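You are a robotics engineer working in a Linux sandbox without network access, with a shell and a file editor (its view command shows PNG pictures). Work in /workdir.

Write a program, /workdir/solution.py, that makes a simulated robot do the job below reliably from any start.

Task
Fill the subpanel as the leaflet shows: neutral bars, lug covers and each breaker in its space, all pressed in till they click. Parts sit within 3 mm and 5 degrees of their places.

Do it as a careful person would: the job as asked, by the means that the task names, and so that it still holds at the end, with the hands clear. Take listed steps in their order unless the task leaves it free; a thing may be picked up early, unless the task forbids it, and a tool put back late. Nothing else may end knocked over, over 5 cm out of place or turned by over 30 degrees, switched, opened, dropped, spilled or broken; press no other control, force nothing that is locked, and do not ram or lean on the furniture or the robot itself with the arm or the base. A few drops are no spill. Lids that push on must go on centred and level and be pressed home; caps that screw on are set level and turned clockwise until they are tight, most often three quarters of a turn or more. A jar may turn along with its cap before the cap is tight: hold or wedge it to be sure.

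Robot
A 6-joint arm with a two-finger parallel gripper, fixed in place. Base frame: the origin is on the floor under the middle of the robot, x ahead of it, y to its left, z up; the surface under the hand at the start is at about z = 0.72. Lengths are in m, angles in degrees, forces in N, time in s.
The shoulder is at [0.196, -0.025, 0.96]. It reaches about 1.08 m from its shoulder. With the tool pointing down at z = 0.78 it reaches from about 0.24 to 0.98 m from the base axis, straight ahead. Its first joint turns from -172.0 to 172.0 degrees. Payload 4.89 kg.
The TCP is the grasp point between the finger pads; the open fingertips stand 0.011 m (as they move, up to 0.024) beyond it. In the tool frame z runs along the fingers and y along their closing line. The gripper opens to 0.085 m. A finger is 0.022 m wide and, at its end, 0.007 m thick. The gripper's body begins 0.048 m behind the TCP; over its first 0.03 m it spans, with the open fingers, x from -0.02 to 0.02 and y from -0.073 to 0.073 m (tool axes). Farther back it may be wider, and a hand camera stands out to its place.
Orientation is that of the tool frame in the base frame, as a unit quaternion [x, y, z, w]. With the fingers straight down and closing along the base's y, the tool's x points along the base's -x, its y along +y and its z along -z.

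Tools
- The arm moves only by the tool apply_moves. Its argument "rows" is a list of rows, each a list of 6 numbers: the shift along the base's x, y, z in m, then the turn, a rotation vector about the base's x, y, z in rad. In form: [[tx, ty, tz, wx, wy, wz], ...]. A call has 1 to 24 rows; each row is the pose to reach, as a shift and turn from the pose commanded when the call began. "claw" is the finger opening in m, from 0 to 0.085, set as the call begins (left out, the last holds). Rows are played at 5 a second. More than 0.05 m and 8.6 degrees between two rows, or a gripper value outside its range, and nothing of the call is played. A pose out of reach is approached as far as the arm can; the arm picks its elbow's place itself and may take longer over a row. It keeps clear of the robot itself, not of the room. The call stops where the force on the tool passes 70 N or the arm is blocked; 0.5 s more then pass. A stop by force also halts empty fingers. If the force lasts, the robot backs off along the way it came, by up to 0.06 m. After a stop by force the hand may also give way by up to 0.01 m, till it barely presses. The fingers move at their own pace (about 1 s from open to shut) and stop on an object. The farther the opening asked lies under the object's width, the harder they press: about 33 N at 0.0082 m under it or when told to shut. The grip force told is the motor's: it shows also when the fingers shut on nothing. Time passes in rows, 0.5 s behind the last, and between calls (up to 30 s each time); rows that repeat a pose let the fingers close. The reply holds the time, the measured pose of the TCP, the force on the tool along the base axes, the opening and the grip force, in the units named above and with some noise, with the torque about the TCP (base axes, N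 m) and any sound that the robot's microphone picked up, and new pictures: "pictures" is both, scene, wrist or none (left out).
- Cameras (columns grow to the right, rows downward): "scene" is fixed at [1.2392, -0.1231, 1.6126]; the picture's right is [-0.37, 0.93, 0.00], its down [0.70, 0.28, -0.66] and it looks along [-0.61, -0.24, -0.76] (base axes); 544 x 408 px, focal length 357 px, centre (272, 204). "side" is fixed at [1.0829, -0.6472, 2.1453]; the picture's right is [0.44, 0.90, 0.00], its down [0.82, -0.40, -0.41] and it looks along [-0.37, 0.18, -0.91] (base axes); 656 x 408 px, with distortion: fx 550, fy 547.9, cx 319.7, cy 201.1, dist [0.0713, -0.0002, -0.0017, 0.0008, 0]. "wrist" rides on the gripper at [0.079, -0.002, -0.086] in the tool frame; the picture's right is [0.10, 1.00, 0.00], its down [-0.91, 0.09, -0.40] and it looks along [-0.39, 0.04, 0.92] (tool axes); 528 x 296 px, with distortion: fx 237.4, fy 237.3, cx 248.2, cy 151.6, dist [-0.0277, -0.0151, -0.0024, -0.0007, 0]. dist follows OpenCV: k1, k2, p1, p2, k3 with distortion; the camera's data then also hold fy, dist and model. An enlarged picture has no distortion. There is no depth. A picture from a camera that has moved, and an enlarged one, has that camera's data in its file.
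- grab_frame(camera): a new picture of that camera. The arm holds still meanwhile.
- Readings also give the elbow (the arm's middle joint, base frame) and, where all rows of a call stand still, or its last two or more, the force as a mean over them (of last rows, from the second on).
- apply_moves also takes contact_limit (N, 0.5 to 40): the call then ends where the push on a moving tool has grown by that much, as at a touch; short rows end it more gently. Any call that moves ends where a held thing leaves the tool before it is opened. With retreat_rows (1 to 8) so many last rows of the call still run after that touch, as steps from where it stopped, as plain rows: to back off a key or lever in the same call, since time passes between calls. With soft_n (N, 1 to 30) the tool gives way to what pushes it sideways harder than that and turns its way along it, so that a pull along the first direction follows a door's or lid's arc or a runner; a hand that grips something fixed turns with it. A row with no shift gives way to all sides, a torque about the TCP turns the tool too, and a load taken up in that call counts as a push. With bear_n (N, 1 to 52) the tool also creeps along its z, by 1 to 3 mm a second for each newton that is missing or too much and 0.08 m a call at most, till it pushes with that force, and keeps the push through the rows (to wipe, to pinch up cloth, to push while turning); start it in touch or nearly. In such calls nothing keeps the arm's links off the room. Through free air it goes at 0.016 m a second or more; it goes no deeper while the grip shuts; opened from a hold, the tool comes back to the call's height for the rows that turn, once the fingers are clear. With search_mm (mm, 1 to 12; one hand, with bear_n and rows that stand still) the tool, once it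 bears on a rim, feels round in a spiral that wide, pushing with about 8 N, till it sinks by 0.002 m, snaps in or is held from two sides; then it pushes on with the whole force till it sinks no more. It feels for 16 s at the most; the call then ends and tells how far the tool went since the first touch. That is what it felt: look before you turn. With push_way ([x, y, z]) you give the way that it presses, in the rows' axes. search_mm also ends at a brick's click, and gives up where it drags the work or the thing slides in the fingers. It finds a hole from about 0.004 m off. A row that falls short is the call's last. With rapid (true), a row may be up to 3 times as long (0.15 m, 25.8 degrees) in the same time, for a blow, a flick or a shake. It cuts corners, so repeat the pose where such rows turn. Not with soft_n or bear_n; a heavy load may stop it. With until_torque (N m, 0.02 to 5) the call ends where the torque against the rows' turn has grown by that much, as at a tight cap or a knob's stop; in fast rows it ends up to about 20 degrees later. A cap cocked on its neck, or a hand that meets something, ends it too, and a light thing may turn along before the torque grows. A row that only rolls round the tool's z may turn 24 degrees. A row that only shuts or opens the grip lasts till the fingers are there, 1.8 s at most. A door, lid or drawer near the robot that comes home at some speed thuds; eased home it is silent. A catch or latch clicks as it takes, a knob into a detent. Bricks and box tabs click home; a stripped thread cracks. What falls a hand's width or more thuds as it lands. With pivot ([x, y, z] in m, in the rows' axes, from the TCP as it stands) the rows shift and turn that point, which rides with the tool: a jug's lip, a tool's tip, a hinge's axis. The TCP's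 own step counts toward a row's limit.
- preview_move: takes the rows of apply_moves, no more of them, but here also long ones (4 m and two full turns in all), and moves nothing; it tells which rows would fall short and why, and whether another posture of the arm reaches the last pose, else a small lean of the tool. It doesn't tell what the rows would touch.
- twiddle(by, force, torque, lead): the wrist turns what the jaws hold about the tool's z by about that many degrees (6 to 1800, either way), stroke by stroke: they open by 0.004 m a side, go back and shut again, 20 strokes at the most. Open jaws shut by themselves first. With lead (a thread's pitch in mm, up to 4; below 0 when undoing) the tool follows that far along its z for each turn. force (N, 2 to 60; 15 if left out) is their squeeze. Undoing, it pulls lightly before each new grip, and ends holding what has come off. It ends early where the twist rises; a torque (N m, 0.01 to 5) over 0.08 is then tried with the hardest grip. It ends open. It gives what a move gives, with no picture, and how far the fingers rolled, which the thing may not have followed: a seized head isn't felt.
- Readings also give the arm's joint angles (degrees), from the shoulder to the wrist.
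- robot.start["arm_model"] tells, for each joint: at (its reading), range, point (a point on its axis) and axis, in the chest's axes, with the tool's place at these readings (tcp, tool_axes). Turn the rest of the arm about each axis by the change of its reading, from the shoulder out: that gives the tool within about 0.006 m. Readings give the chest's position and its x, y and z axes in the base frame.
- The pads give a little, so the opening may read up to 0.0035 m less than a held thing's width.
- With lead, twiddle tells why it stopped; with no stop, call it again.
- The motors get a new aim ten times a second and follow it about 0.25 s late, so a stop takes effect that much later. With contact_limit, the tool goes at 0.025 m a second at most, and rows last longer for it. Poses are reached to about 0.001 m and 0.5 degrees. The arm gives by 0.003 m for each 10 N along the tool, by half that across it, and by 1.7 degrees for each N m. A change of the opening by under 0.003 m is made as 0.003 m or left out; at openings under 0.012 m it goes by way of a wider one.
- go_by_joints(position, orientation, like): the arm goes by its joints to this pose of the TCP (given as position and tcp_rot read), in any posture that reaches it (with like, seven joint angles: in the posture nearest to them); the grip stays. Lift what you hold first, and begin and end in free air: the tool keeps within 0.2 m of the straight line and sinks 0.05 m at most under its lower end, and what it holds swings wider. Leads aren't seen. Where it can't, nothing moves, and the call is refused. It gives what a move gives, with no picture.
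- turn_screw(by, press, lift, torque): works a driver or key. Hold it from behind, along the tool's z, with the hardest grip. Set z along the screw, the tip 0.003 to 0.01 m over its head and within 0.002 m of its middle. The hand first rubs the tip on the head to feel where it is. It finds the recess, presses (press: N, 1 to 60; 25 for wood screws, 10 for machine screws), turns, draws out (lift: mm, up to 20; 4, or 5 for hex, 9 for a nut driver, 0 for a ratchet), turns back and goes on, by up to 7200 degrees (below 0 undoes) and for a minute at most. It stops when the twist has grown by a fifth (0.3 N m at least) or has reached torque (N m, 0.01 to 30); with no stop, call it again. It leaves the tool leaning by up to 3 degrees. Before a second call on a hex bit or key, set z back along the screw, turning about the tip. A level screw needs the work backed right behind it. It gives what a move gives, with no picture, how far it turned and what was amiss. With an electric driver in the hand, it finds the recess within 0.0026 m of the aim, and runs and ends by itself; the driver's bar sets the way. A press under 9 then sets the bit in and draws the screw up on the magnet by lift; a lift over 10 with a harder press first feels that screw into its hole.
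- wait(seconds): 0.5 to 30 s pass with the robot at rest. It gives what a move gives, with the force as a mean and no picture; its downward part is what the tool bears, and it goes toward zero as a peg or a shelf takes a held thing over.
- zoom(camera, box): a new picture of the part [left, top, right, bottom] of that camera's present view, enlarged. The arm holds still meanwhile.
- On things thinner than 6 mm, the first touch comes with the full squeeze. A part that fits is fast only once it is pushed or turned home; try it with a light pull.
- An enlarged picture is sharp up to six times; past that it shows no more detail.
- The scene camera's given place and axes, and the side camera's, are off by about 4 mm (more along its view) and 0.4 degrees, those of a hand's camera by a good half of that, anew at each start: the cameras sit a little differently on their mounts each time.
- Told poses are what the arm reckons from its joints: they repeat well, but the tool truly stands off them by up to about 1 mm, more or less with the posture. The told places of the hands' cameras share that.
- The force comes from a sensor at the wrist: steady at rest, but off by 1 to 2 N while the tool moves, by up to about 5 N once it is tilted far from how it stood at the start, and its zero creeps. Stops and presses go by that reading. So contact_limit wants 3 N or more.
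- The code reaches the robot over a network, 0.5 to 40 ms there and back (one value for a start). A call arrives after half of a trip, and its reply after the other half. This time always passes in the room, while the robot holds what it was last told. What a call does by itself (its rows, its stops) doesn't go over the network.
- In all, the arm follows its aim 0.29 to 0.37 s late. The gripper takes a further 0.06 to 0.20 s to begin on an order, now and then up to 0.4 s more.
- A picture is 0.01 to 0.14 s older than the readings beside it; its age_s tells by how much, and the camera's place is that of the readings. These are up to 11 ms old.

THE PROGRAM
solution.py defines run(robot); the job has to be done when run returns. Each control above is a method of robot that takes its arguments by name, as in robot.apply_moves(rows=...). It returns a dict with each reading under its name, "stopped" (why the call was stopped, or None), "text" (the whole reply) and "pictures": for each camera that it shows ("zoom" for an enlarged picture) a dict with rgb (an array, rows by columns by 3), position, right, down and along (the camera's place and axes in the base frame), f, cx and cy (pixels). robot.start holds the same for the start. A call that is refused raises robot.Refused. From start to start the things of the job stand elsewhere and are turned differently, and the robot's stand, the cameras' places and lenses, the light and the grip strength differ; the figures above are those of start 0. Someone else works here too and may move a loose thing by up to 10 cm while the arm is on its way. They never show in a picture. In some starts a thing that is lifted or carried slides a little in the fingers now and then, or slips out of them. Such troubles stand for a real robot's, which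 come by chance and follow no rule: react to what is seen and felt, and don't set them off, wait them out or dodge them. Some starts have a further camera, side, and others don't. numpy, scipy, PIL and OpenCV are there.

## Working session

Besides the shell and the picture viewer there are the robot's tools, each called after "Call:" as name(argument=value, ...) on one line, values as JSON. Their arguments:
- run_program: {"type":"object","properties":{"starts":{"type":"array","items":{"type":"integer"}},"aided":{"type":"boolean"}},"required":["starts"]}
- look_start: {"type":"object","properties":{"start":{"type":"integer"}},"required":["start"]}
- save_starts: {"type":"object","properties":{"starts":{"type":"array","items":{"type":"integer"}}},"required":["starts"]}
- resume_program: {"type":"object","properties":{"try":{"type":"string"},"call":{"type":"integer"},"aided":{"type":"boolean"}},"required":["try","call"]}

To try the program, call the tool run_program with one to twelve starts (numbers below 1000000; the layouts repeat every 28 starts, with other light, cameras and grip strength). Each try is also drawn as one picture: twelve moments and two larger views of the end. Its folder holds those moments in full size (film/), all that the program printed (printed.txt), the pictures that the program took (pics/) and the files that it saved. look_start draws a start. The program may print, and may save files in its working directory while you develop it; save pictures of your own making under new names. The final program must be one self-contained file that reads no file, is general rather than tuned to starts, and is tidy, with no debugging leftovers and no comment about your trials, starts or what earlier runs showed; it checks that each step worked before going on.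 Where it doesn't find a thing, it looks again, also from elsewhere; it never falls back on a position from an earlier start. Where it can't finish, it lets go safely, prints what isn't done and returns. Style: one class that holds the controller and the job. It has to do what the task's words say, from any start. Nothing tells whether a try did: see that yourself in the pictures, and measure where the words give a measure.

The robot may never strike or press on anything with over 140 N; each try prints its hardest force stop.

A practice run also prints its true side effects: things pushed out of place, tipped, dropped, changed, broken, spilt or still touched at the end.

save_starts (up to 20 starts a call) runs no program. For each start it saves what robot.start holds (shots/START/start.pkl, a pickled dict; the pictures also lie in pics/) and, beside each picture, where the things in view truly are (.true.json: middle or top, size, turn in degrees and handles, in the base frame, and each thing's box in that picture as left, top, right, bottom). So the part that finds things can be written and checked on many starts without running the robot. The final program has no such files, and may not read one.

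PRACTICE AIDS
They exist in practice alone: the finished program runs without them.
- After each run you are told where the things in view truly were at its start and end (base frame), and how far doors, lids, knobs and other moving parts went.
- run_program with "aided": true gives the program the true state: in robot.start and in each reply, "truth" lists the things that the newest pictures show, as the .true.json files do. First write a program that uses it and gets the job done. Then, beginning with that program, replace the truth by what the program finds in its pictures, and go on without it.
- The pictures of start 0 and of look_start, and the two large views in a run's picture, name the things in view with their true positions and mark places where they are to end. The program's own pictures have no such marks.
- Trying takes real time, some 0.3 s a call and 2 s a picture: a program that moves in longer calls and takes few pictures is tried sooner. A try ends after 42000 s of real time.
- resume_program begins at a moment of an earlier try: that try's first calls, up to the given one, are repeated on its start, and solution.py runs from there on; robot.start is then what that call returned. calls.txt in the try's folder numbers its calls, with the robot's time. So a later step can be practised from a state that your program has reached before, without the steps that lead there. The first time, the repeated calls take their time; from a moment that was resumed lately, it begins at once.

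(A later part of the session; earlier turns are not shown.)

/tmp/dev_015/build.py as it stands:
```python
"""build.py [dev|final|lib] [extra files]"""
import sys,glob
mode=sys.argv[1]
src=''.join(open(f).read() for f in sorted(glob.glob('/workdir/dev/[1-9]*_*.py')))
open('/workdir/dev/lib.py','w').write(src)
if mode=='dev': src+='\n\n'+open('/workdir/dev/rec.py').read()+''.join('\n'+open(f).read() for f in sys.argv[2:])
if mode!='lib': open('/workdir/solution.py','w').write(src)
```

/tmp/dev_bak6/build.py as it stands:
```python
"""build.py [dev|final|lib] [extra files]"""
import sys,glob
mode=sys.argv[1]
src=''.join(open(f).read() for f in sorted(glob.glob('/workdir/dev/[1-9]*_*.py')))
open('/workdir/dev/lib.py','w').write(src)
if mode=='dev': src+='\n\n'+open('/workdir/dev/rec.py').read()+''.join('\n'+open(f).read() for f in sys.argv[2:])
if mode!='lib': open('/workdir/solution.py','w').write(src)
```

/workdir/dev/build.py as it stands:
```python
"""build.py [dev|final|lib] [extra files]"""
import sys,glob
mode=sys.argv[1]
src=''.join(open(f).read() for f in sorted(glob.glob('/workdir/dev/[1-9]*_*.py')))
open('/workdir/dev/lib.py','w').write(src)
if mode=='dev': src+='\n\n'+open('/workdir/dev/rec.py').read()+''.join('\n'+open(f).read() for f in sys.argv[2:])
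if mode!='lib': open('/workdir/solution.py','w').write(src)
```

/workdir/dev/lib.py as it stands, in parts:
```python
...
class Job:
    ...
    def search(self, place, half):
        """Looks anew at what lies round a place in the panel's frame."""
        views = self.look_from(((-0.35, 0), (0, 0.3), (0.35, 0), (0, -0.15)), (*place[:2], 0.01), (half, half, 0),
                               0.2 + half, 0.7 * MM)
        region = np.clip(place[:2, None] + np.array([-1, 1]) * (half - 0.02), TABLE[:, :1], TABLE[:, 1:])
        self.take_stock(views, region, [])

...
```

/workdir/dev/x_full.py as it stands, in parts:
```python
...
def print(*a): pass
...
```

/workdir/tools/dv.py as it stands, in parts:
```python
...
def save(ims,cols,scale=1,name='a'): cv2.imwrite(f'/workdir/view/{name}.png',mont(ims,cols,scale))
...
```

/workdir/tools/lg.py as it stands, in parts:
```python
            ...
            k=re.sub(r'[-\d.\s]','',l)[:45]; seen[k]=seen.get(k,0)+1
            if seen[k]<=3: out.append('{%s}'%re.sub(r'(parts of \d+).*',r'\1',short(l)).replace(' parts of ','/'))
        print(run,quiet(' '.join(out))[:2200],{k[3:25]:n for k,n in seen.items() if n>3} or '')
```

```bash
cd /workdir; cp -r dev /tmp/dev_025; python3 tools/lg.py 025_start{59,71,72,63,68,74,79,81,83,89} | python3 -c "
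import sys,re
for l in sys.stdin:
    print(l[9:12],*[re.sub(r'; the comm[^[]*|<lambda> ',' ',x) for x in re.findall(r'\{[^}]*\}|DRAG ?\S+',l) if not re.search(r'-> |PRESS|END|v\]',x)])
" | cut -c1-1200
```

```text
59  {121/79 survey 16/16} {337/126 ERR row 10: SLIP [ insert carry travel] [266 -72 153]} {359/139 search 9/9} {468/165 ERR row 20: SLIP [ insert carry travel] [-301 -23 167]} {489/178 search 5/5}
71  {122/74 survey 16/16} {236/93 ERR row 8: SLIP [ pick slide] [246 132 113]} {251/103 search 13/13} {595/179 ERR row 19: SLIP [ set_down carry travel] [-462 0 123]} {614/190 search 3/3} {636/195 ERR row 5: SLIP [ set_down carry travel] [-501 27 131]} {655/206 search 3/3}
72  {119/77 survey 16/16} {176/90 ERR row 7: SLIP [ pick slide] [456 228 73]} {197/103 search 15/15} {237/111 ERR row 6: SLIP [ insert carry travel] [83 -78 114]} {256/122 search 15/15} {573/199 ERR row 20: SLIP [ set_down carry travel] [-425 122 148]} {594/212 search 4/4} {621/225 search 4/4} {660/240 search 4/4} {728/265 search 3/3}
63  {132/83 survey 16/16} {357/129 ERR row 8: SLIP [ pick slide] [258 -107 134]} {372/139 search 10/10} {608/194 ERR row 9: SLIP [ pick slide] [-460 230 90]} {630/207 search 2/2}
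68  {109/67 survey 16/16}
74  {102/66 survey 16/16} DRAG ba0@-36,6 {149/84 search 15/15}
79  {129/79 survey 16/16} {472/152 ERR row 12: SLIP [ insert carry travel] [15 1 158]} {491/163 search 6/6} {498/164 ERR row 6: SLIP [ pick slide] [75 -22 108]} {519/177 search 6/6}
81  {119/77 survey 16/16} DRAGwh85@-42,-13 {504/176 search 4/4}
83  {143/85 survey 16/16}
89  {130/79 survey 16/16} {353/144 search 9/9} DRAGwh85@-42,-15 {535/194 search 4/4}
```

View /workdir/runs/025_start79/film.png

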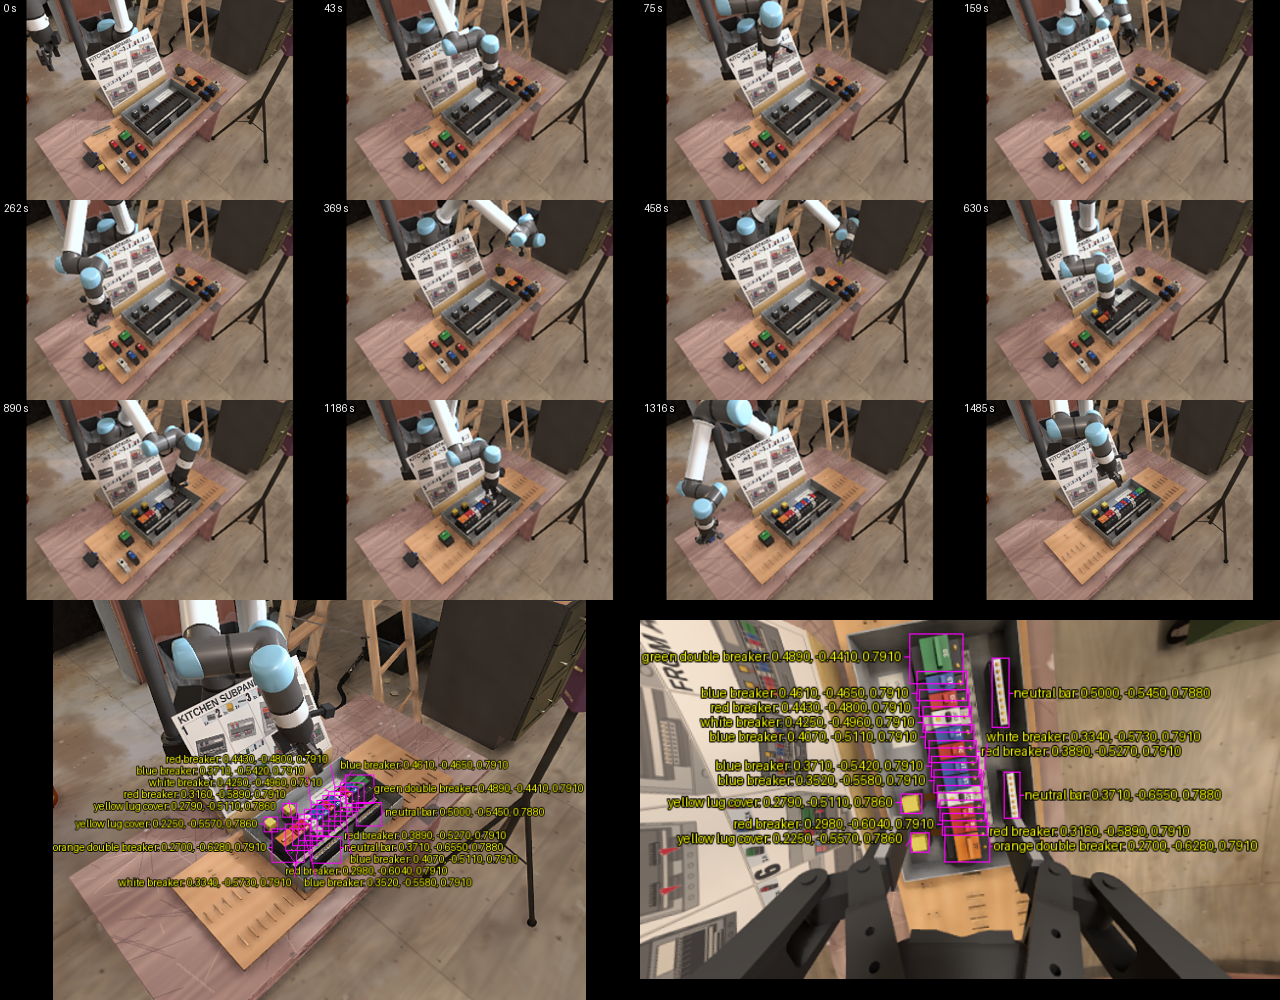

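```bash
cd /workdir; python3 tools/lg.py 025_start72 574 740 | grep -v " at \| seat \|clicked" | cut -c1-135 | sed 's/ parts of / of /; s/ true.*//' | head -48
```

```text
594/212 inspect 4 of 4 bl^0@-44,-9 wh^3@-54,15
594/212 search 4 of 4 bl^0@-44,-9 wh^3@-54,15
594/212 PICK white up 3 [-549 157 -3] lean 46 w70+15 gap 30
597/213 fit approach white sup 0.70 p0.98 n115 (-0.0 -0.1 0.2|0.2 0.0 0.0) w85.1
601/214 fit measure_grip white sup 0.82 p0.82 n71 (0.6 -0.1 -0.7|-0.0 -0.1 0.0) w70.3
601/214 DOWN up 2 [-455 227 -14] lean 45 gap 30
602/214 ! [heard: thud row 12: SLIP] [-0.2 0.6 -1.3]
602/214 ERR row 12: SLIP; the commanded pose is now the measured on [<lambda> set_down carry travel] [-515 188 130]
621/225 inspect 4 of 4 bl^0@-44,-9 wh^3@-42,17
621/225 search 4 of 4 bl^0@-44,-9 wh^3@-42,17
621/225 PICK white up 3 [-429 175 6] lean 45 w70+15 gap 30
624/226 fit approach white sup 0.83 p0.98 n147 (-0.0 -0.1 0.2|0.2 -0.1 -0.0) w84.7
628/227 fit measure_grip white sup 0.88 p0.88 n69 (-0.0 0.0 -0.2|-0.0 0.2 0.0) w70.3
628/227 DOWN up 2 [-455 227 -14] lean 45 gap 30
631/228 fit measure_grip white sup 0.79 p0.00 n69 (-0.1 -0.1 -0.1|-0.0 0.1 0.0) w70.3
635/228 PICK white up 2 [-455 227 17] lean 0 w41+20 gap 30
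640/229 fit approach white sup 0.73 p0.90 n202 (-1.2 0.1 -0.0|0.0 0.0 0.5) w60.5
644/230 fit measure_grip white sup 0.69 p0.79 n138 (0.0 0.1 0.2|-0.0 0.6 -0.0) w40.9
644/230 SEAT lean 1 gap 30
645/230 ! [heard: thud row 7: SLIP] [-1.0 0.9 -2.0]
645/230 ERR row 7: SLIP [<lambda> insert carry travel] [-322 56 157]
660/240 search 4 of 4 bl^0@-44,-9
660/240 PICK white up 2 [-381 132 32] lean 0 w41+20 gap 30
663/241 fit approach white sup 0.68 p0.91 n199 (0.1 0.2 -0.0|0.0 -0.0 1.3) w61.2
667/242 fit measure_grip white sup 0.62 p0.83 n138 (0.1 0.1 -0.1|-0.0 0.3 -0.0) w40.9
667/242 SEAT lean 0 gap 30
669/243 fit measure_grip white sup 0.80 p0.73 n138 (0.2 -0.0 -0.5|0.0 0.1 -0.1) w40.9
674/246 fit measure_grip white sup 0.81 p0.70 n138 (-0.1 0.1 0.3|0.0 0.2 -0.1) w40.9
684/246 PICK red up 2 [360 -104 31] lean 15 w23+20 gap 19
687/247 fit approach red sup 0.75 p0.95 n150 (0.5 -0.5 -0.0|0.0 0.0 0.0) w42.7
691/248 fit measure_grip red sup 0.81 p0.81 n81 (-0.1 -0.2 -0.1|-0.2 0.0 0.0) w22.7
691/248 DOWN up 2 [455 227 -14] lean 15 gap 30
693/249 fit measure_grip red sup 0.84 p0.93 n82 (0.1 -0.2 -0.2|-0.2 0.0 0.0) w22.7
697/249 PICK red up 2 [455 227 17] lean 0 w41+20 gap 30
700/250 fit approach red sup 0.76 p0.93 n196 (-0.1 0.3 -0.0|0.0 0.0 0.2) w61.2
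703/250 ! [row 6: SLIP] [-0.9 0.4 -2.2]
703/250 ERR row 6: SLIP [<lambda> pick slide] [456 227 98]
728/265 inspect 3 of 3 bl^0@-44,-9 re^0@40,25
728/265 search 3 of 3 bl^0@-44,-9 re^0@40,25
728/265 PICK red up 0 [401 255 -3] lean 15 w70+15 gap 30
731/266 fit approach red sup 0.92 p0.96 n124 (0.0 -0.1 0.2|0.0 -0.0 0.0) w85.1
735/267 fit measure_grip red sup 0.73 p0.91 n113 (-0.1 -0.0 0.0|-0.0 0.2 0.0) w70.3
735/267 DOWN up 0 [458 196 -2] lean 15 gap 30
737/268 fit measure_grip red sup 0.69 p0.83 n112 (0.5 0.1 -0.3|0.0 0.2 -0.0) w70.3
```

```bash
cd /workdir; python3 dev/build.py final; python3 -m pyflakes solution.py 2>&1 | head -3; python3 - <<'E'
import ast,re
src=open('/workdir/solution.py').read(); t=ast.parse(src)
names=[n.name for n in ast.walk(t) if isinstance(n,ast.FunctionDef)]+[x.id for n in t.body if isinstance(n,ast.Assign) for x in ast.walk(n.targets[0]) if isinstance(x,ast.Name)]
print('unused',[n for n in names if len(re.findall(r'\b%s\b'%n,src))<2]); print(len(src.splitlines()),'lines',[n.name for n in t.body if isinstance(n,ast.ClassDef)], re.findall(r'truth|open\(|pickle|print\(.*',src))
E
md5sum solution.py
```

```text
python3.13: No module named pyflakes
unused ['run', '__init__']
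2158 lines ['Job'] ['print(f"Trying again: {error}")', 'print(f"Not done: {item}")']
fd7617253bf3e6cbdc128e767a5ab4a9  solution.py
```

Call:
run_program(starts=[1001,1002,1003,1004,1005,1006,1007,1008,1009,1010], aided=false)

```text
start 1001: the program ran to its end; ended at 1220 s after 710 calls; force stops 0; side effects: none; picture: runs/026_start1001/film.png
truly, at the start (base frame, m): neutral bar middle [0.332, -0.518, 0.741], turned -42.0 degrees; neutral bar middle [0.698, -0.078, 0.741], turned -178.0 degrees; yellow lug cover middle [0.272, -0.633, 0.744], turned -47.0 degrees; yellow lug cover middle [0.66, -0.005, 0.732], turned -138.0 degrees; orange double breaker middle [0.774, -0.165, 0.765], turned -131.0 degrees; red breaker middle [0.818, -0.114, 0.765], turned 49.0 degrees; red breaker middle [0.845, -0.243, 0.765], turned -131.0 degrees; white breaker middle [0.446, -0.761, 0.744], turned -121.0 degrees; blue breaker middle [0.477, -0.666, 0.765], turned -131.0 degrees; blue breaker middle [0.323, -0.714, 0.739], turned -114.0 degrees; red breaker middle [0.514, -0.624, 0.765], turned 49.0 degrees; blue breaker middle [0.383, -0.615, 0.765], turned -131.0 degrees; white breaker middle [0.776, 0.082, 0.738], turned 59.0 degrees; red breaker middle [0.694, 0.025, 0.738], turned 139.0 degrees; blue breaker middle [0.882, -0.201, 0.765], turned -131.0 degrees; green double breaker middle [0.427, -0.564, 0.765], turned -131.0 degrees
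truly, at the end (base frame, m): neutral bar middle [0.611, -0.485, 0.783], turned -131.0 degrees; neutral bar middle [0.721, -0.358, 0.783], turned -131.0 degrees; yellow lug cover middle [0.453, -0.41, 0.781], turned -41.0 degrees; yellow lug cover middle [0.499, -0.357, 0.781], turned 140.0 degrees; orange double breaker middle [0.508, -0.473, 0.785], turned 49.0 degrees; red breaker middle [0.609, -0.356, 0.785], turned 49.0 degrees; red breaker middle [0.547, -0.428, 0.785], turned 49.0 degrees; white breaker middle [0.562, -0.41, 0.785], turned 49.0 degrees; blue breaker middle [0.578, -0.392, 0.785], turned 49.0 degrees; blue breaker middle [0.671, -0.285, 0.785], turned 49.0 degrees; red breaker middle [0.531, -0.446, 0.785], turned 49.0 degrees; blue breaker middle [0.593, -0.374, 0.785], turned 49.0 degrees; white breaker middle [0.64, -0.32, 0.785], turned 49.0 degrees; red breaker middle [0.656, -0.303, 0.785], turned 49.0 degrees; blue breaker middle [0.625, -0.338, 0.785], turned 49.0 degrees; green double breaker middle [0.695, -0.258, 0.785], turned 49.0 degrees

start 1002: the program ran to its end; ended at 1074 s after 612 calls; force stops 0; side effects: none; picture: runs/026_start1002/film.png
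truly, at the start (base frame, m): neutral bar middle [0.16, -0.624, 0.747], turned 109.0 degrees; neutral bar middle [0.642, -0.162, 0.75], turned 92.0 degrees; yellow lug cover middle [0.255, -0.824, 0.752], turned 95.0 degrees; yellow lug cover middle [0.633, -0.04, 0.739], turned -7.0 degrees; orange double breaker middle [0.298, -0.652, 0.774], turned -135.0 degrees; red breaker middle [0.342, -0.764, 0.774], turned -135.0 degrees; red breaker middle [0.3, -0.806, 0.774], turned -135.0 degrees; white breaker middle [0.247, -0.702, 0.774], turned -135.0 degrees; blue breaker middle [0.749, -0.208, 0.774], turned 45.0 degrees; blue breaker middle [0.204, -0.744, 0.774], turned -135.0 degrees; red breaker middle [0.809, -0.305, 0.774], turned -135.0 degrees; blue breaker middle [0.767, -0.346, 0.774], turned -135.0 degrees; white breaker middle [0.852, -0.263, 0.774], turned -135.0 degrees; red breaker middle [0.791, -0.166, 0.774], turned -135.0 degrees; blue breaker middle [0.385, -0.722, 0.774], turned 45.0 degrees; green double breaker middle [0.698, -0.258, 0.774], turned 45.0 degrees
truly, at the end (base frame, m): neutral bar middle [0.626, -0.458, 0.793], turned 44.0 degrees; neutral bar middle [0.498, -0.584, 0.793], turned 44.0 degrees; yellow lug cover middle [0.391, -0.439, 0.792], turned -46.0 degrees; yellow lug cover middle [0.338, -0.491, 0.792], turned -46.0 degrees; orange double breaker middle [0.39, -0.562, 0.797], turned 44.0 degrees; red breaker middle [0.417, -0.536, 0.797], turned 45.0 degrees; red breaker middle [0.56, -0.394, 0.797], turned 44.0 degrees; white breaker middle [0.453, -0.5, 0.797], turned 44.0 degrees; blue breaker middle [0.525, -0.43, 0.797], turned 44.0 degrees; blue breaker middle [0.578, -0.377, 0.797], turned 44.0 degrees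; red breaker middle [0.435, -0.518, 0.797], turned 45.0 degrees; blue breaker middle [0.488, -0.465, 0.797], turned 44.0 degrees; white breaker middle [0.542, -0.412, 0.797], turned 45.0 degrees; red breaker middle [0.507, -0.447, 0.797], turned 45.0 degrees; blue breaker middle [0.47, -0.483, 0.797], turned 45.0 degrees; green double breaker middle [0.605, -0.35, 0.797], turned 45.0 degrees

start 1003: the program ran to its end; ended at 1206 s after 654 calls; force stops 0; side effects: none; picture: runs/026_start1003/film.png
truly, at the start (base frame, m): neutral bar middle [0.045, -0.634, 0.743], turned -153.0 degrees; neutral bar middle [0.518, -0.269, 0.743], turned -42.0 degrees; yellow lug cover middle [0.063, -0.842, 0.734], turned 30.0 degrees; yellow lug cover middle [0.558, -0.115, 0.736], turned 65.0 degrees; orange double breaker middle [0.582, -0.361, 0.77], turned -140.0 degrees; red breaker middle [0.254, -0.779, 0.77], turned -140.0 degrees; red breaker middle [0.125, -0.751, 0.77], turned -140.0 degrees; white breaker middle [0.168, -0.853, 0.77], turned -140.0 degrees; blue breaker middle [0.685, -0.412, 0.77], turned 40.0 degrees; blue breaker middle [0.016, -0.788, 0.744], turned -141.0 degrees; red breaker middle [0.634, -0.317, 0.77], turned 40.0 degrees; blue breaker middle [0.641, -0.449, 0.77], turned -140.0 degrees; white breaker middle [0.728, -0.376, 0.77], turned -141.0 degrees; red breaker middle [0.538, -0.194, 0.749], turned 135.0 degrees; blue breaker middle [0.211, -0.816, 0.77], turned -140.0 degrees; green double breaker middle [0.176, -0.707, 0.77], turned -140.0 degrees
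truly, at the end (base frame, m): neutral bar middle [0.371, -0.655, 0.788], turned -139.0 degrees; neutral bar middle [0.5, -0.545, 0.788], turned 40.0 degrees; yellow lug cover middle [0.225, -0.556, 0.786], turned -140.0 degrees; yellow lug cover middle [0.279, -0.511, 0.786], turned 40.0 degrees; orange double breaker middle [0.27, -0.627, 0.791], turned 41.0 degrees; red breaker middle [0.297, -0.604, 0.791], turned 40.0 degrees; red breaker middle [0.315, -0.589, 0.791], turned 41.0 degrees; white breaker middle [0.425, -0.495, 0.791], turned 41.0 degrees; blue breaker middle [0.37, -0.542, 0.791], turned 40.0 degrees; blue breaker middle [0.407, -0.511, 0.791], turned 40.0 degrees; red breaker middle [0.388, -0.526, 0.791], turned 41.0 degrees; blue breaker middle [0.352, -0.557, 0.791], turned 41.0 degrees; white breaker middle [0.333, -0.573, 0.791], turned 40.0 degrees; red breaker middle [0.443, -0.48, 0.791], turned 40.0 degrees; blue breaker middle [0.461, -0.464, 0.792], turned 40.0 degrees; green double breaker middle [0.489, -0.441, 0.791], turned 41.0 degrees

start 1004: the program ran to its end; ended at 1449 s after 807 calls; force stops 0; side effects: none; picture: runs/026_start1004/film.png
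truly, at the start (base frame, m): neutral bar middle [0.196, -0.68, 0.749], turned 48.0 degrees; neutral bar middle [0.599, -0.234, 0.749], turned -43.0 degrees; yellow lug cover middle [0.164, -0.645, 0.754], turned -87.0 degrees; yellow lug cover middle [0.723, -0.028, 0.742], turned 134.0 degrees; orange double breaker middle [0.666, -0.328, 0.777], turned -137.0 degrees; red breaker middle [0.205, -0.755, 0.777], turned -137.0 degrees; red breaker middle [0.298, -0.82, 0.777], turned 43.0 degrees; white breaker middle [0.341, -0.779, 0.777], turned -137.0 degrees; blue breaker middle [0.818, -0.337, 0.777], turned 43.0 degrees; blue breaker middle [0.087, -0.782, 0.752], turned -137.0 degrees; red breaker middle [0.732, -0.418, 0.777], turned -137.0 degrees; blue breaker middle [0.255, -0.86, 0.777], turned 43.0 degrees; white breaker middle [0.775, -0.378, 0.777], turned 43.0 degrees; red breaker middle [0.761, -0.24, 0.777], turned -137.0 degrees; blue breaker middle [0.718, -0.28, 0.777], turned -137.0 degrees; green double breaker middle [0.257, -0.707, 0.777], turned -137.0 degrees
truly, at the end (base frame, m): neutral bar middle [0.588, -0.524, 0.795], turned 43.0 degrees; neutral bar middle [0.458, -0.645, 0.795], turned 43.0 degrees; yellow lug cover middle [0.302, -0.548, 0.794], turned -47.0 degrees; yellow lug cover middle [0.356, -0.498, 0.794], turned 43.0 degrees; orange double breaker middle [0.352, -0.62, 0.799], turned 43.0 degrees; red breaker middle [0.379, -0.594, 0.798], turned 43.0 degrees; red breaker middle [0.526, -0.459, 0.799], turned 43.0 degrees; white breaker middle [0.416, -0.561, 0.798], turned 43.0 degrees; blue breaker middle [0.452, -0.527, 0.799], turned 43.0 degrees; blue breaker middle [0.489, -0.492, 0.799], turned 43.0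 degrees; red breaker middle [0.398, -0.577, 0.798], turned 43.0 degrees; blue breaker middle [0.544, -0.442, 0.799], turned 43.0 degrees; white breaker middle [0.507, -0.476, 0.799], turned 43.0 degrees; red breaker middle [0.471, -0.51, 0.799], turned 43.0 degrees; blue breaker middle [0.434, -0.544, 0.798], turned 43.0 degrees; green double breaker middle [0.572, -0.416, 0.799], turned 43.0 degrees

start 1005: the program ran to its end; ended at 1285 s after 715 calls; force stops 0; side effects: none; picture: runs/026_start1005/film.png
truly, at the start (base frame, m): neutral bar middle [0.377, -0.576, 0.743], turned -32.0 degrees; neutral bar middle [0.763, -0.137, 0.743], turned 169.0 degrees; yellow lug cover middle [0.312, -0.693, 0.746], turned -15.0 degrees; yellow lug cover middle [0.68, -0.072, 0.733], turned 156.0 degrees; orange double breaker middle [0.469, -0.635, 0.768], turned -130.0 degrees; red breaker middle [0.897, -0.292, 0.768], turned 50.0 degrees; red breaker middle [0.866, -0.158, 0.768], turned 50.0 degrees; white breaker middle [0.477, -0.835, 0.747], turned -130.0 degrees; blue breaker middle [0.456, -0.767, 0.768], turned 149.0 degrees; blue breaker middle [0.387, -0.733, 0.768], turned -130.0 degrees; red breaker middle [0.934, -0.247, 0.768], turned -130.0 degrees; blue breaker middle [0.972, -0.202, 0.768], turned -130.0 degrees; white breaker middle [0.561, -0.695, 0.768], turned 50.0 degrees; red breaker middle [0.801, -0.036, 0.747], turned -93.0 degrees; blue breaker middle [0.424, -0.689, 0.768], turned 50.0 degrees; green double breaker middle [0.821, -0.212, 0.768], turned -130.0 degrees
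truly, at the end (base frame, m): neutral bar middle [0.658, -0.548, 0.786], turned -130.0 degrees; neutral bar middle [0.77, -0.414, 0.786], turned -130.0 degrees; yellow lug cover middle [0.492, -0.473, 0.785], turned 50.0 degrees; yellow lug cover middle [0.539, -0.417, 0.785], turned -130.0 degrees; orange double breaker middle [0.551, -0.537, 0.789], turned 50.0 degrees; red breaker middle [0.653, -0.414, 0.79], turned 50.0 degrees; red breaker middle [0.574, -0.509, 0.79], turned 50.0 degrees; white breaker middle [0.685, -0.376, 0.79], turned 50.0 degrees; blue breaker middle [0.716, -0.339, 0.79], turned 50.0 degrees; blue breaker middle [0.637, -0.433, 0.79], turned 50.0 degrees; red breaker middle [0.701, -0.357, 0.79], turned 50.0 degrees; blue breaker middle [0.669, -0.395, 0.79], turned 50.0 degrees; white breaker middle [0.606, -0.471, 0.789], turned 50.0 degrees; red breaker middle [0.59, -0.49, 0.789], turned 50.0 degrees; blue breaker middle [0.621, -0.452, 0.789], turned 50.0 degrees; green double breaker middle [0.74, -0.31, 0.79], turned 50.0 degrees

start 1006: the program ran to its end; ended at 1168 s after 654 calls; force stops 0; side effects: none; picture: runs/026_start1006/film.png
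truly, at the start (base frame, m): neutral bar middle [0.36, -0.603, 0.747], turned -124.0 degrees; neutral bar middle [0.742, -0.057, 0.749], turned 122.0 degrees; yellow lug cover middle [0.297, -0.659, 0.752], turned 134.0 degrees; yellow lug cover middle [0.722, 0.025, 0.752], turned 111.0 degrees; orange double breaker middle [0.456, -0.582, 0.774], turned -128.0 degrees; red breaker middle [0.376, -0.684, 0.774], turned -128.0 degrees; red breaker middle [0.413, -0.637, 0.774], turned -128.0 degrees; white breaker middle [0.551, -0.64, 0.774], turned -128.0 degrees; blue breaker middle [0.449, -0.788, 0.753], turned -121.0 degrees; blue breaker middle [0.478, -0.733, 0.774], turned -128.0 degrees; red breaker middle [0.953, -0.127, 0.774], turned -128.0 degrees; blue breaker middle [0.88, -0.22, 0.774], turned -128.0 degrees; white breaker middle [0.844, -0.086, 0.774], turned -128.0 degrees; red breaker middle [0.79, 0.066, 0.753], turned 52.0 degrees; blue breaker middle [0.916, -0.173, 0.774], turned -128.0 degrees; green double breaker middle [0.8, -0.142, 0.774], turned -128.0 degrees
truly, at the end (base frame, m): neutral bar middle [0.754, -0.348, 0.793], turned -128.0 degrees; neutral bar middle [0.645, -0.488, 0.793], turned 52.0 degrees; yellow lug cover middle [0.475, -0.417, 0.791], turned 141.0 degrees; yellow lug cover middle [0.52, -0.359, 0.791], turned 52.0 degrees; orange double breaker middle [0.536, -0.48, 0.796], turned 52.0 degrees; red breaker middle [0.574, -0.431, 0.796], turned 52.0 degrees; red breaker middle [0.559, -0.451, 0.796], turned 52.0 degrees; white breaker middle [0.589, -0.411, 0.797], turned 52.0 degrees; blue breaker middle [0.698, -0.273, 0.797], turned 52.0 degrees; blue breaker middle [0.621, -0.372, 0.796], turned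 52.0 degrees; red breaker middle [0.636, -0.352, 0.796], turned 52.0 degrees; blue breaker middle [0.605, -0.392, 0.797], turned 52.0 degrees; white breaker middle [0.667, -0.312, 0.796], turned 52.0 degrees; red breaker middle [0.682, -0.293, 0.796], turned 52.0 degrees; blue breaker middle [0.651, -0.332, 0.797], turned 52.0 degrees; green double breaker middle [0.721, -0.243, 0.797], turned 52.0 degrees

start 1007: the program ran to its end; ended at 1122 s after 627 calls; force stops 0; side effects: none; picture: runs/026_start1007/film.png
truly, at the start (base frame, m): neutral bar middle [0.22, -0.573, 0.737], turned -85.0 degrees; neutral bar middle [0.688, -0.103, 0.74], turned -133.0 degrees; yellow lug cover middle [0.163, -0.66, 0.73], turned -56.0 degrees; yellow lug cover middle [0.654, -0.081, 0.743], turned 129.0 degrees; orange double breaker middle [0.747, -0.188, 0.765], turned 47.0 degrees; red breaker middle [0.795, -0.137, 0.765], turned 47.0 degrees; red breaker middle [0.42, -0.697, 0.765], turned 47.0 degrees; white breaker middle [0.348, -0.78, 0.743], turned -133.0 degrees; blue breaker middle [0.858, -0.229, 0.765], turned -133.0 degrees; blue breaker middle [0.224, -0.701, 0.737], turned -133.0 degrees; red breaker middle [0.898, -0.186, 0.765], turned 47.0 degrees; blue breaker middle [0.813, -0.31, 0.765], turned -135.0 degrees; white breaker middle [0.46, -0.655, 0.765], turned -133.0 degrees; red breaker middle [0.835, -0.094, 0.765], turned -133.0 degrees; blue breaker middle [0.324, -0.64, 0.765], turned 47.0 degrees; green double breaker middle [0.372, -0.589, 0.765], turned 47.0 degrees
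truly, at the end (base frame, m): neutral bar middle [0.685, -0.386, 0.783], turned -133.0 degrees; neutral bar middle [0.565, -0.514, 0.783], turned 47.0 degrees; yellow lug cover middle [0.454, -0.376, 0.782], turned -134.0 degrees; yellow lug cover middle [0.404, -0.43, 0.782], turned 137.0 degrees; orange double breaker middle [0.458, -0.497, 0.786], turned 47.0 degrees; red breaker middle [0.501, -0.452, 0.786], turned 47.0 degrees; red breaker middle [0.484, -0.469, 0.786], turned 47.0 degrees; white breaker middle [0.602, -0.344, 0.787], turned 47.0 degrees; blue breaker middle [0.585, -0.362, 0.786], turned 47.0 degrees; blue breaker middle [0.635, -0.308, 0.787], turned 47.0 degrees; red breaker middle [0.568, -0.38, 0.786], turned 47.0 degrees; blue breaker middle [0.534, -0.416, 0.786], turned 47.0 degrees; white breaker middle [0.517, -0.434, 0.786], turned 47.0 degrees; red breaker middle [0.618, -0.326, 0.786], turned 47.0 degrees; blue breaker middle [0.551, -0.398, 0.786], turned 47.0 degrees; green double breaker middle [0.661, -0.281, 0.787], turned 47.0 degrees
Trying again: the fingers did not close on the part

start 1008: the program ran to its end; ended at 1445 s after 811 calls; force stops 0; side effects: none; picture: runs/026_start1008/film.png
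truly, at the start (base frame, m): neutral bar middle [0.332, -0.598, 0.74], turned 83.0 degrees; neutral bar middle [0.76, -0.073, 0.74], turned 75.0 degrees; yellow lug cover middle [0.312, -0.691, 0.745], turned -28.0 degrees; yellow lug cover middle [0.769, 0.05, 0.733], turned 48.0 degrees; orange double breaker middle [0.824, -0.196, 0.767], turned 51.0 degrees; red breaker middle [0.571, -0.678, 0.767], turned -129.0 degrees; red breaker middle [0.435, -0.673, 0.767], turned -129.0 degrees; white breaker middle [0.465, -0.808, 0.746], turned -124.0 degrees; blue breaker middle [0.534, -0.723, 0.767], turned -129.0 degrees; blue breaker middle [0.358, -0.798, 0.732], turned 128.0 degrees; red breaker middle [0.904, -0.097, 0.767], turned 51.0 degrees; blue breaker middle [0.9, -0.274, 0.767], turned -129.0 degrees; white breaker middle [0.868, -0.142, 0.767], turned 51.0 degrees; red breaker middle [0.973, -0.184, 0.767], turned 51.0 degrees; blue breaker middle [0.936, -0.229, 0.767], turned 51.0 degrees; green double breaker middle [0.479, -0.619, 0.767], turned -129.0 degrees
truly, at the end (base frame, m): neutral bar middle [0.666, -0.531, 0.786], turned 51.0 degrees; neutral bar middle [0.775, -0.397, 0.786], turned 51.0 degrees; yellow lug cover middle [0.501, -0.459, 0.784], turned 51.0 degrees; yellow lug cover middle [0.546, -0.403, 0.784], turned -39.0 degrees; orange double breaker middle [0.559, -0.522, 0.789], turned 51.0 degrees; red breaker middle [0.582, -0.493, 0.789], turned 51.0 degrees; red breaker middle [0.598, -0.474, 0.789], turned 51.0 degrees; white breaker middle [0.691, -0.36, 0.789], turned 51.0 degrees; blue breaker middle [0.629, -0.436, 0.789], turned 51.0 degrees; blue breaker middle [0.721, -0.322, 0.789], turned 51.0 degrees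; red breaker middle [0.66, -0.398, 0.789], turned 51.0 degrees; blue breaker middle [0.644, -0.417, 0.789], turned 50.0 degrees; white breaker middle [0.613, -0.455, 0.789], turned 51.0 degrees; red breaker middle [0.706, -0.341, 0.789], turned 51.0 degrees; blue breaker middle [0.675, -0.379, 0.789], turned 51.0 degrees; green double breaker middle [0.745, -0.294, 0.789], turned 51.0 degrees

start 1009: the program ran to its end; ended at 1291 s after 691 calls; force stops 0; side effects: none; picture: runs/026_start1009/film.png
truly, at the start (base frame, m): neutral bar middle [0.223, -0.628, 0.743], turned -41.0 degrees; neutral bar middle [0.674, -0.245, 0.746], turned -139.0 degrees; yellow lug cover middle [0.154, -0.688, 0.749], turned -52.0 degrees; yellow lug cover middle [0.704, -0.16, 0.749], turned 96.0 degrees; orange double breaker middle [0.298, -0.705, 0.771], turned -139.0 degrees; red breaker middle [0.289, -0.858, 0.771], turned 41.0 degrees; red breaker middle [0.838, -0.398, 0.771], turned 42.0 degrees; white breaker middle [0.38, -0.781, 0.771], turned 41.0 degrees; blue breaker middle [0.123, -0.736, 0.75], turned -137.0 degrees; blue breaker middle [0.214, -0.855, 0.75], turned -170.0 degrees; red breaker middle [0.788, -0.432, 0.771], turned 41.0 degrees; blue breaker middle [0.879, -0.354, 0.771], turned -139.0 degrees; white breaker middle [0.243, -0.751, 0.771], turned -139.0 degrees; red breaker middle [0.647, -0.205, 0.75], turned 129.0 degrees; blue breaker middle [0.78, -0.292, 0.771], turned -139.0 degrees; green double breaker middle [0.726, -0.339, 0.771], turned -139.0 degrees
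truly, at the end (base frame, m): neutral bar middle [0.64, -0.533, 0.79], turned -139.0 degrees; neutral bar middle [0.503, -0.65, 0.79], turned 41.0 degrees; yellow lug cover middle [0.349, -0.546, 0.789], turned 40.0 degrees; yellow lug cover middle [0.406, -0.497, 0.789], turned 41.0 degrees; orange double breaker middle [0.397, -0.62, 0.793], turned 40.0 degrees; red breaker middle [0.579, -0.464, 0.793], turned 41.0 degrees; red breaker middle [0.522, -0.514, 0.793], turned 40.0 degrees; white breaker middle [0.463, -0.563, 0.794], turned 40.0 degrees; blue breaker middle [0.502, -0.53, 0.794], turned 40.0 degrees; blue breaker middle [0.598, -0.448, 0.793], turned 41.0 degrees; red breaker middle [0.426, -0.596, 0.793], turned 41.0 degrees; blue breaker middle [0.541, -0.497, 0.793], turned 41.0 degrees; white breaker middle [0.56, -0.481, 0.793], turned 41.0 degrees; red breaker middle [0.445, -0.579, 0.793], turned 41.0 degrees; blue breaker middle [0.483, -0.547, 0.793], turned 40.0 degrees; green double breaker middle [0.627, -0.423, 0.793], turned 40.0 degrees
Trying again: the fingers met something on their way to the part

start 1010: the program ran to its end; ended at 1348 s after 759 calls; force stops 0; side effects: none; picture: runs/026_start1010/film.png
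truly, at the start (base frame, m): neutral bar middle [0.185, -0.674, 0.74], turned 3.0 degrees; neutral bar middle [0.619, -0.291, 0.74], turned -64.0 degrees; yellow lug cover middle [0.078, -0.764, 0.746], turned 168.0 degrees; yellow lug cover middle [0.673, -0.176, 0.746], turned 9.0 degrees; orange double breaker middle [0.236, -0.735, 0.768], turned -141.0 degrees; red breaker middle [0.731, -0.339, 0.768], turned -141.0 degrees; red breaker middle [0.18, -0.78, 0.768], turned -141.0 degrees; white breaker middle [0.191, -0.951, 0.747], turned -128.0 degrees; blue breaker middle [0.828, -0.404, 0.768], turned 39.0 degrees; blue breaker middle [0.138, -0.824, 0.768], turned -142.0 degrees; red breaker middle [0.269, -0.851, 0.768], turned -141.0 degrees; blue breaker middle [0.777, -0.301, 0.768], turned 39.0 degrees; white breaker middle [0.315, -0.814, 0.768], turned -141.0 degrees; red breaker middle [0.734, -0.478, 0.768], turned 39.0 degrees; blue breaker middle [0.781, -0.441, 0.768], turned -141.0 degrees; green double breaker middle [0.675, -0.383, 0.768], turned -141.0 degrees
truly, at the end (base frame, m): neutral bar middle [0.443, -0.687, 0.787], turned -141.0 degrees; neutral bar middle [0.582, -0.575, 0.787], turned -141.0 degrees; yellow lug cover middle [0.292, -0.578, 0.786], turned -51.0 degrees; yellow lug cover middle [0.35, -0.532, 0.786], turned 39.0 degrees; orange double breaker middle [0.337, -0.654, 0.79], turned 38.0 degrees; red breaker middle [0.465, -0.552, 0.79], turned 39.0 degrees; red breaker middle [0.367, -0.63, 0.79], turned 39.0 degrees; white breaker middle [0.504, -0.52, 0.79], turned 39.0 degrees; blue breaker middle [0.485, -0.536, 0.79], turned 39.0 degrees; blue breaker middle [0.426, -0.583, 0.79], turned 39.0 degrees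; red breaker middle [0.524, -0.505, 0.791], turned 39.0 degrees; blue breaker middle [0.544, -0.489, 0.79], turned 39.0 degrees; white breaker middle [0.406, -0.599, 0.79], turned 39.0 degrees; red breaker middle [0.387, -0.615, 0.79], turned 39.0 degrees; blue breaker middle [0.445, -0.567, 0.79], turned 39.0 degrees; green double breaker middle [0.573, -0.465, 0.791], turned 39.0 degrees
Trying again: stopped in row 16: the held thing left the tool; the commanded pose is now the measured one
Trying again: stopped in row 6: the held thing left the tool; the commanded pose is now the measured one
Trying again: stopped in row 11: the held thing left the tool; the commanded pose is now the measured one
```

```bash
cd /workdir && md5sum solution.py && wc -l solution.py && ls -d runs/026* && ls runs/026_start1010 && for s in 1007 1009 1010; do echo "== $s"; cat runs/026_start$s/printed.txt | head -40; done
```

```text
fd7617253bf3e6cbdc128e767a5ab4a9  solution.py
2158 solution.py
runs/026_start1001
runs/026_start1002
runs/026_start1003
runs/026_start1004
runs/026_start1005
runs/026_start1006
runs/026_start1007
runs/026_start1008
runs/026_start1009
runs/026_start1010
calls.txt
film
film.png
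pics
printed.txt
solution.py
== 1007
Trying again: the fingers did not close on the part
== 1009
Trying again: the fingers met something on their way to the part
== 1010
Trying again: stopped in row 16: the held thing left the tool; the commanded pose is now the measured one
Trying again: stopped in row 6: the held thing left the tool; the commanded pose is now the measured one
Trying again: stopped in row 11: the held thing left the tool; the commanded pose is now the measured one
```

View /workdir/runs/026_start1010/film.png

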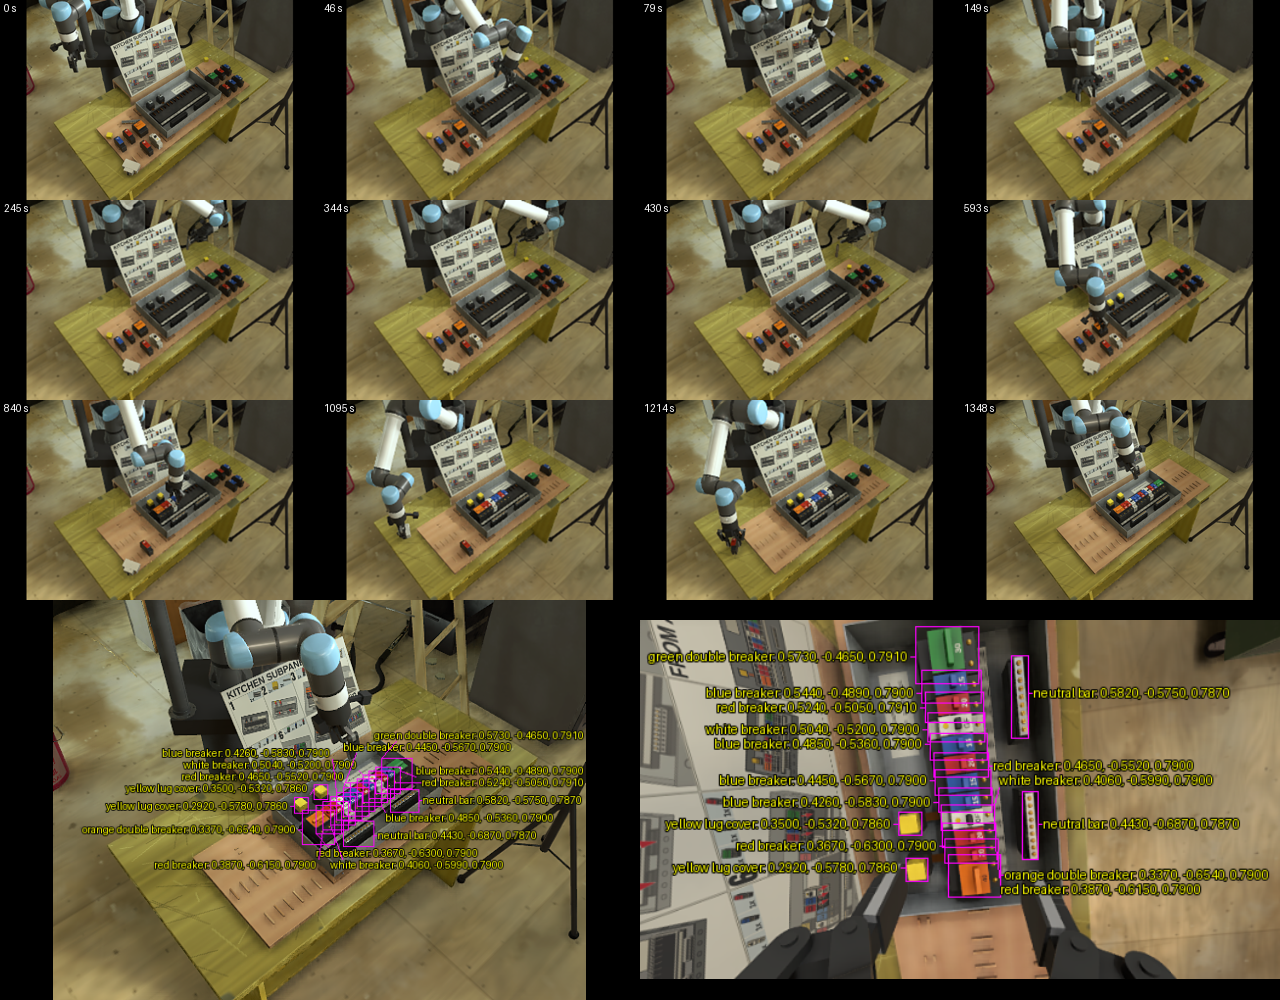

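```bash
cd /workdir && ls runs/026_start1010/film && ls runs/026_start1010/pics | tail -8 && tail -5 runs/026_start1010/calls.txt | cut -c1-300 && ls dev tools
```

```text
00_0s.png
01_46s.png
02_79s.png
03_149s.png
04_245s.png
05_344s.png
06_430s.png
07_593s.png
08_840s.png
09_1095s.png
10_1214s.png
11_1348s.png
806_zoom.json
806_zoom.png
807_zoom.json
807_zoom.png
809_zoom.json
809_zoom.png
810_zoom.json
810_zoom.png
755 1341.2 s zoom
756 1344.2 s apply_moves
757 1344.2 s zoom
758 1344.2 s zoom
759 1347.5 s apply_moves
dev:
1_geom.py
2_shapes.py
3_vision.py
4_parts.py
5_arm.py
6_grips.py
7_job.py
8_job.py
9_job.py
base0.py
build.py
lib.py
rec.py
x_bars.py
x_chaos.py
x_drag.py
x_full.py
x_leaf.py
x_probe.py
x_state.py
x_survey.py

tools:
coarse.pkl
cs.py
dv.py
ed.py
embed.py
geo.py
gt.pkl
gt.py
lay.py
lg.py
lines.py
lv.py
m_panel.py
m_parts.py
meas.py
mock.py
mont.py
panel0.pkl
slips.py
t_alias.py
t_cal.py
t_cmp.py
t_det.py
t_elbow.py
t_fit.py
t_hits.py
t_holes.py
t_mem.py
t_miss.py
t_paint.py
t_plan.py
t_search.py
t_tint.py
tints.pkl
truth.py
```

```bash
cd /workdir && md5sum solution.py && python3 - <<'E'
import glob
from PIL import Image, ImageDraw
ims=[]
for s in range(1001,1011):
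    f=sorted(glob.glob(f'runs/026_start{s}/film/*.png'))[-1]
    film=Image.open(f'runs/026_start{s}/film.png').convert('RGB')
    im=film.crop((640,620,1280,980))
    ImageDraw.Draw(im).text((4,4),str(s),fill=(255,0,0))
    ims.append(im)
W,H=ims[0].size
for k,part in enumerate((ims[:6],ims[6:])):
    M=Image.new('RGB',(2*W,((len(part)+1)//2)*H))
    for i,im in enumerate(part): M.paste(im,((i%2)*W,(i//2)*H))
    M.save(f'/tmp/ends_{k}.png')
E
```

```text
fd7617253bf3e6cbdc128e767a5ab4a9  solution.py
```

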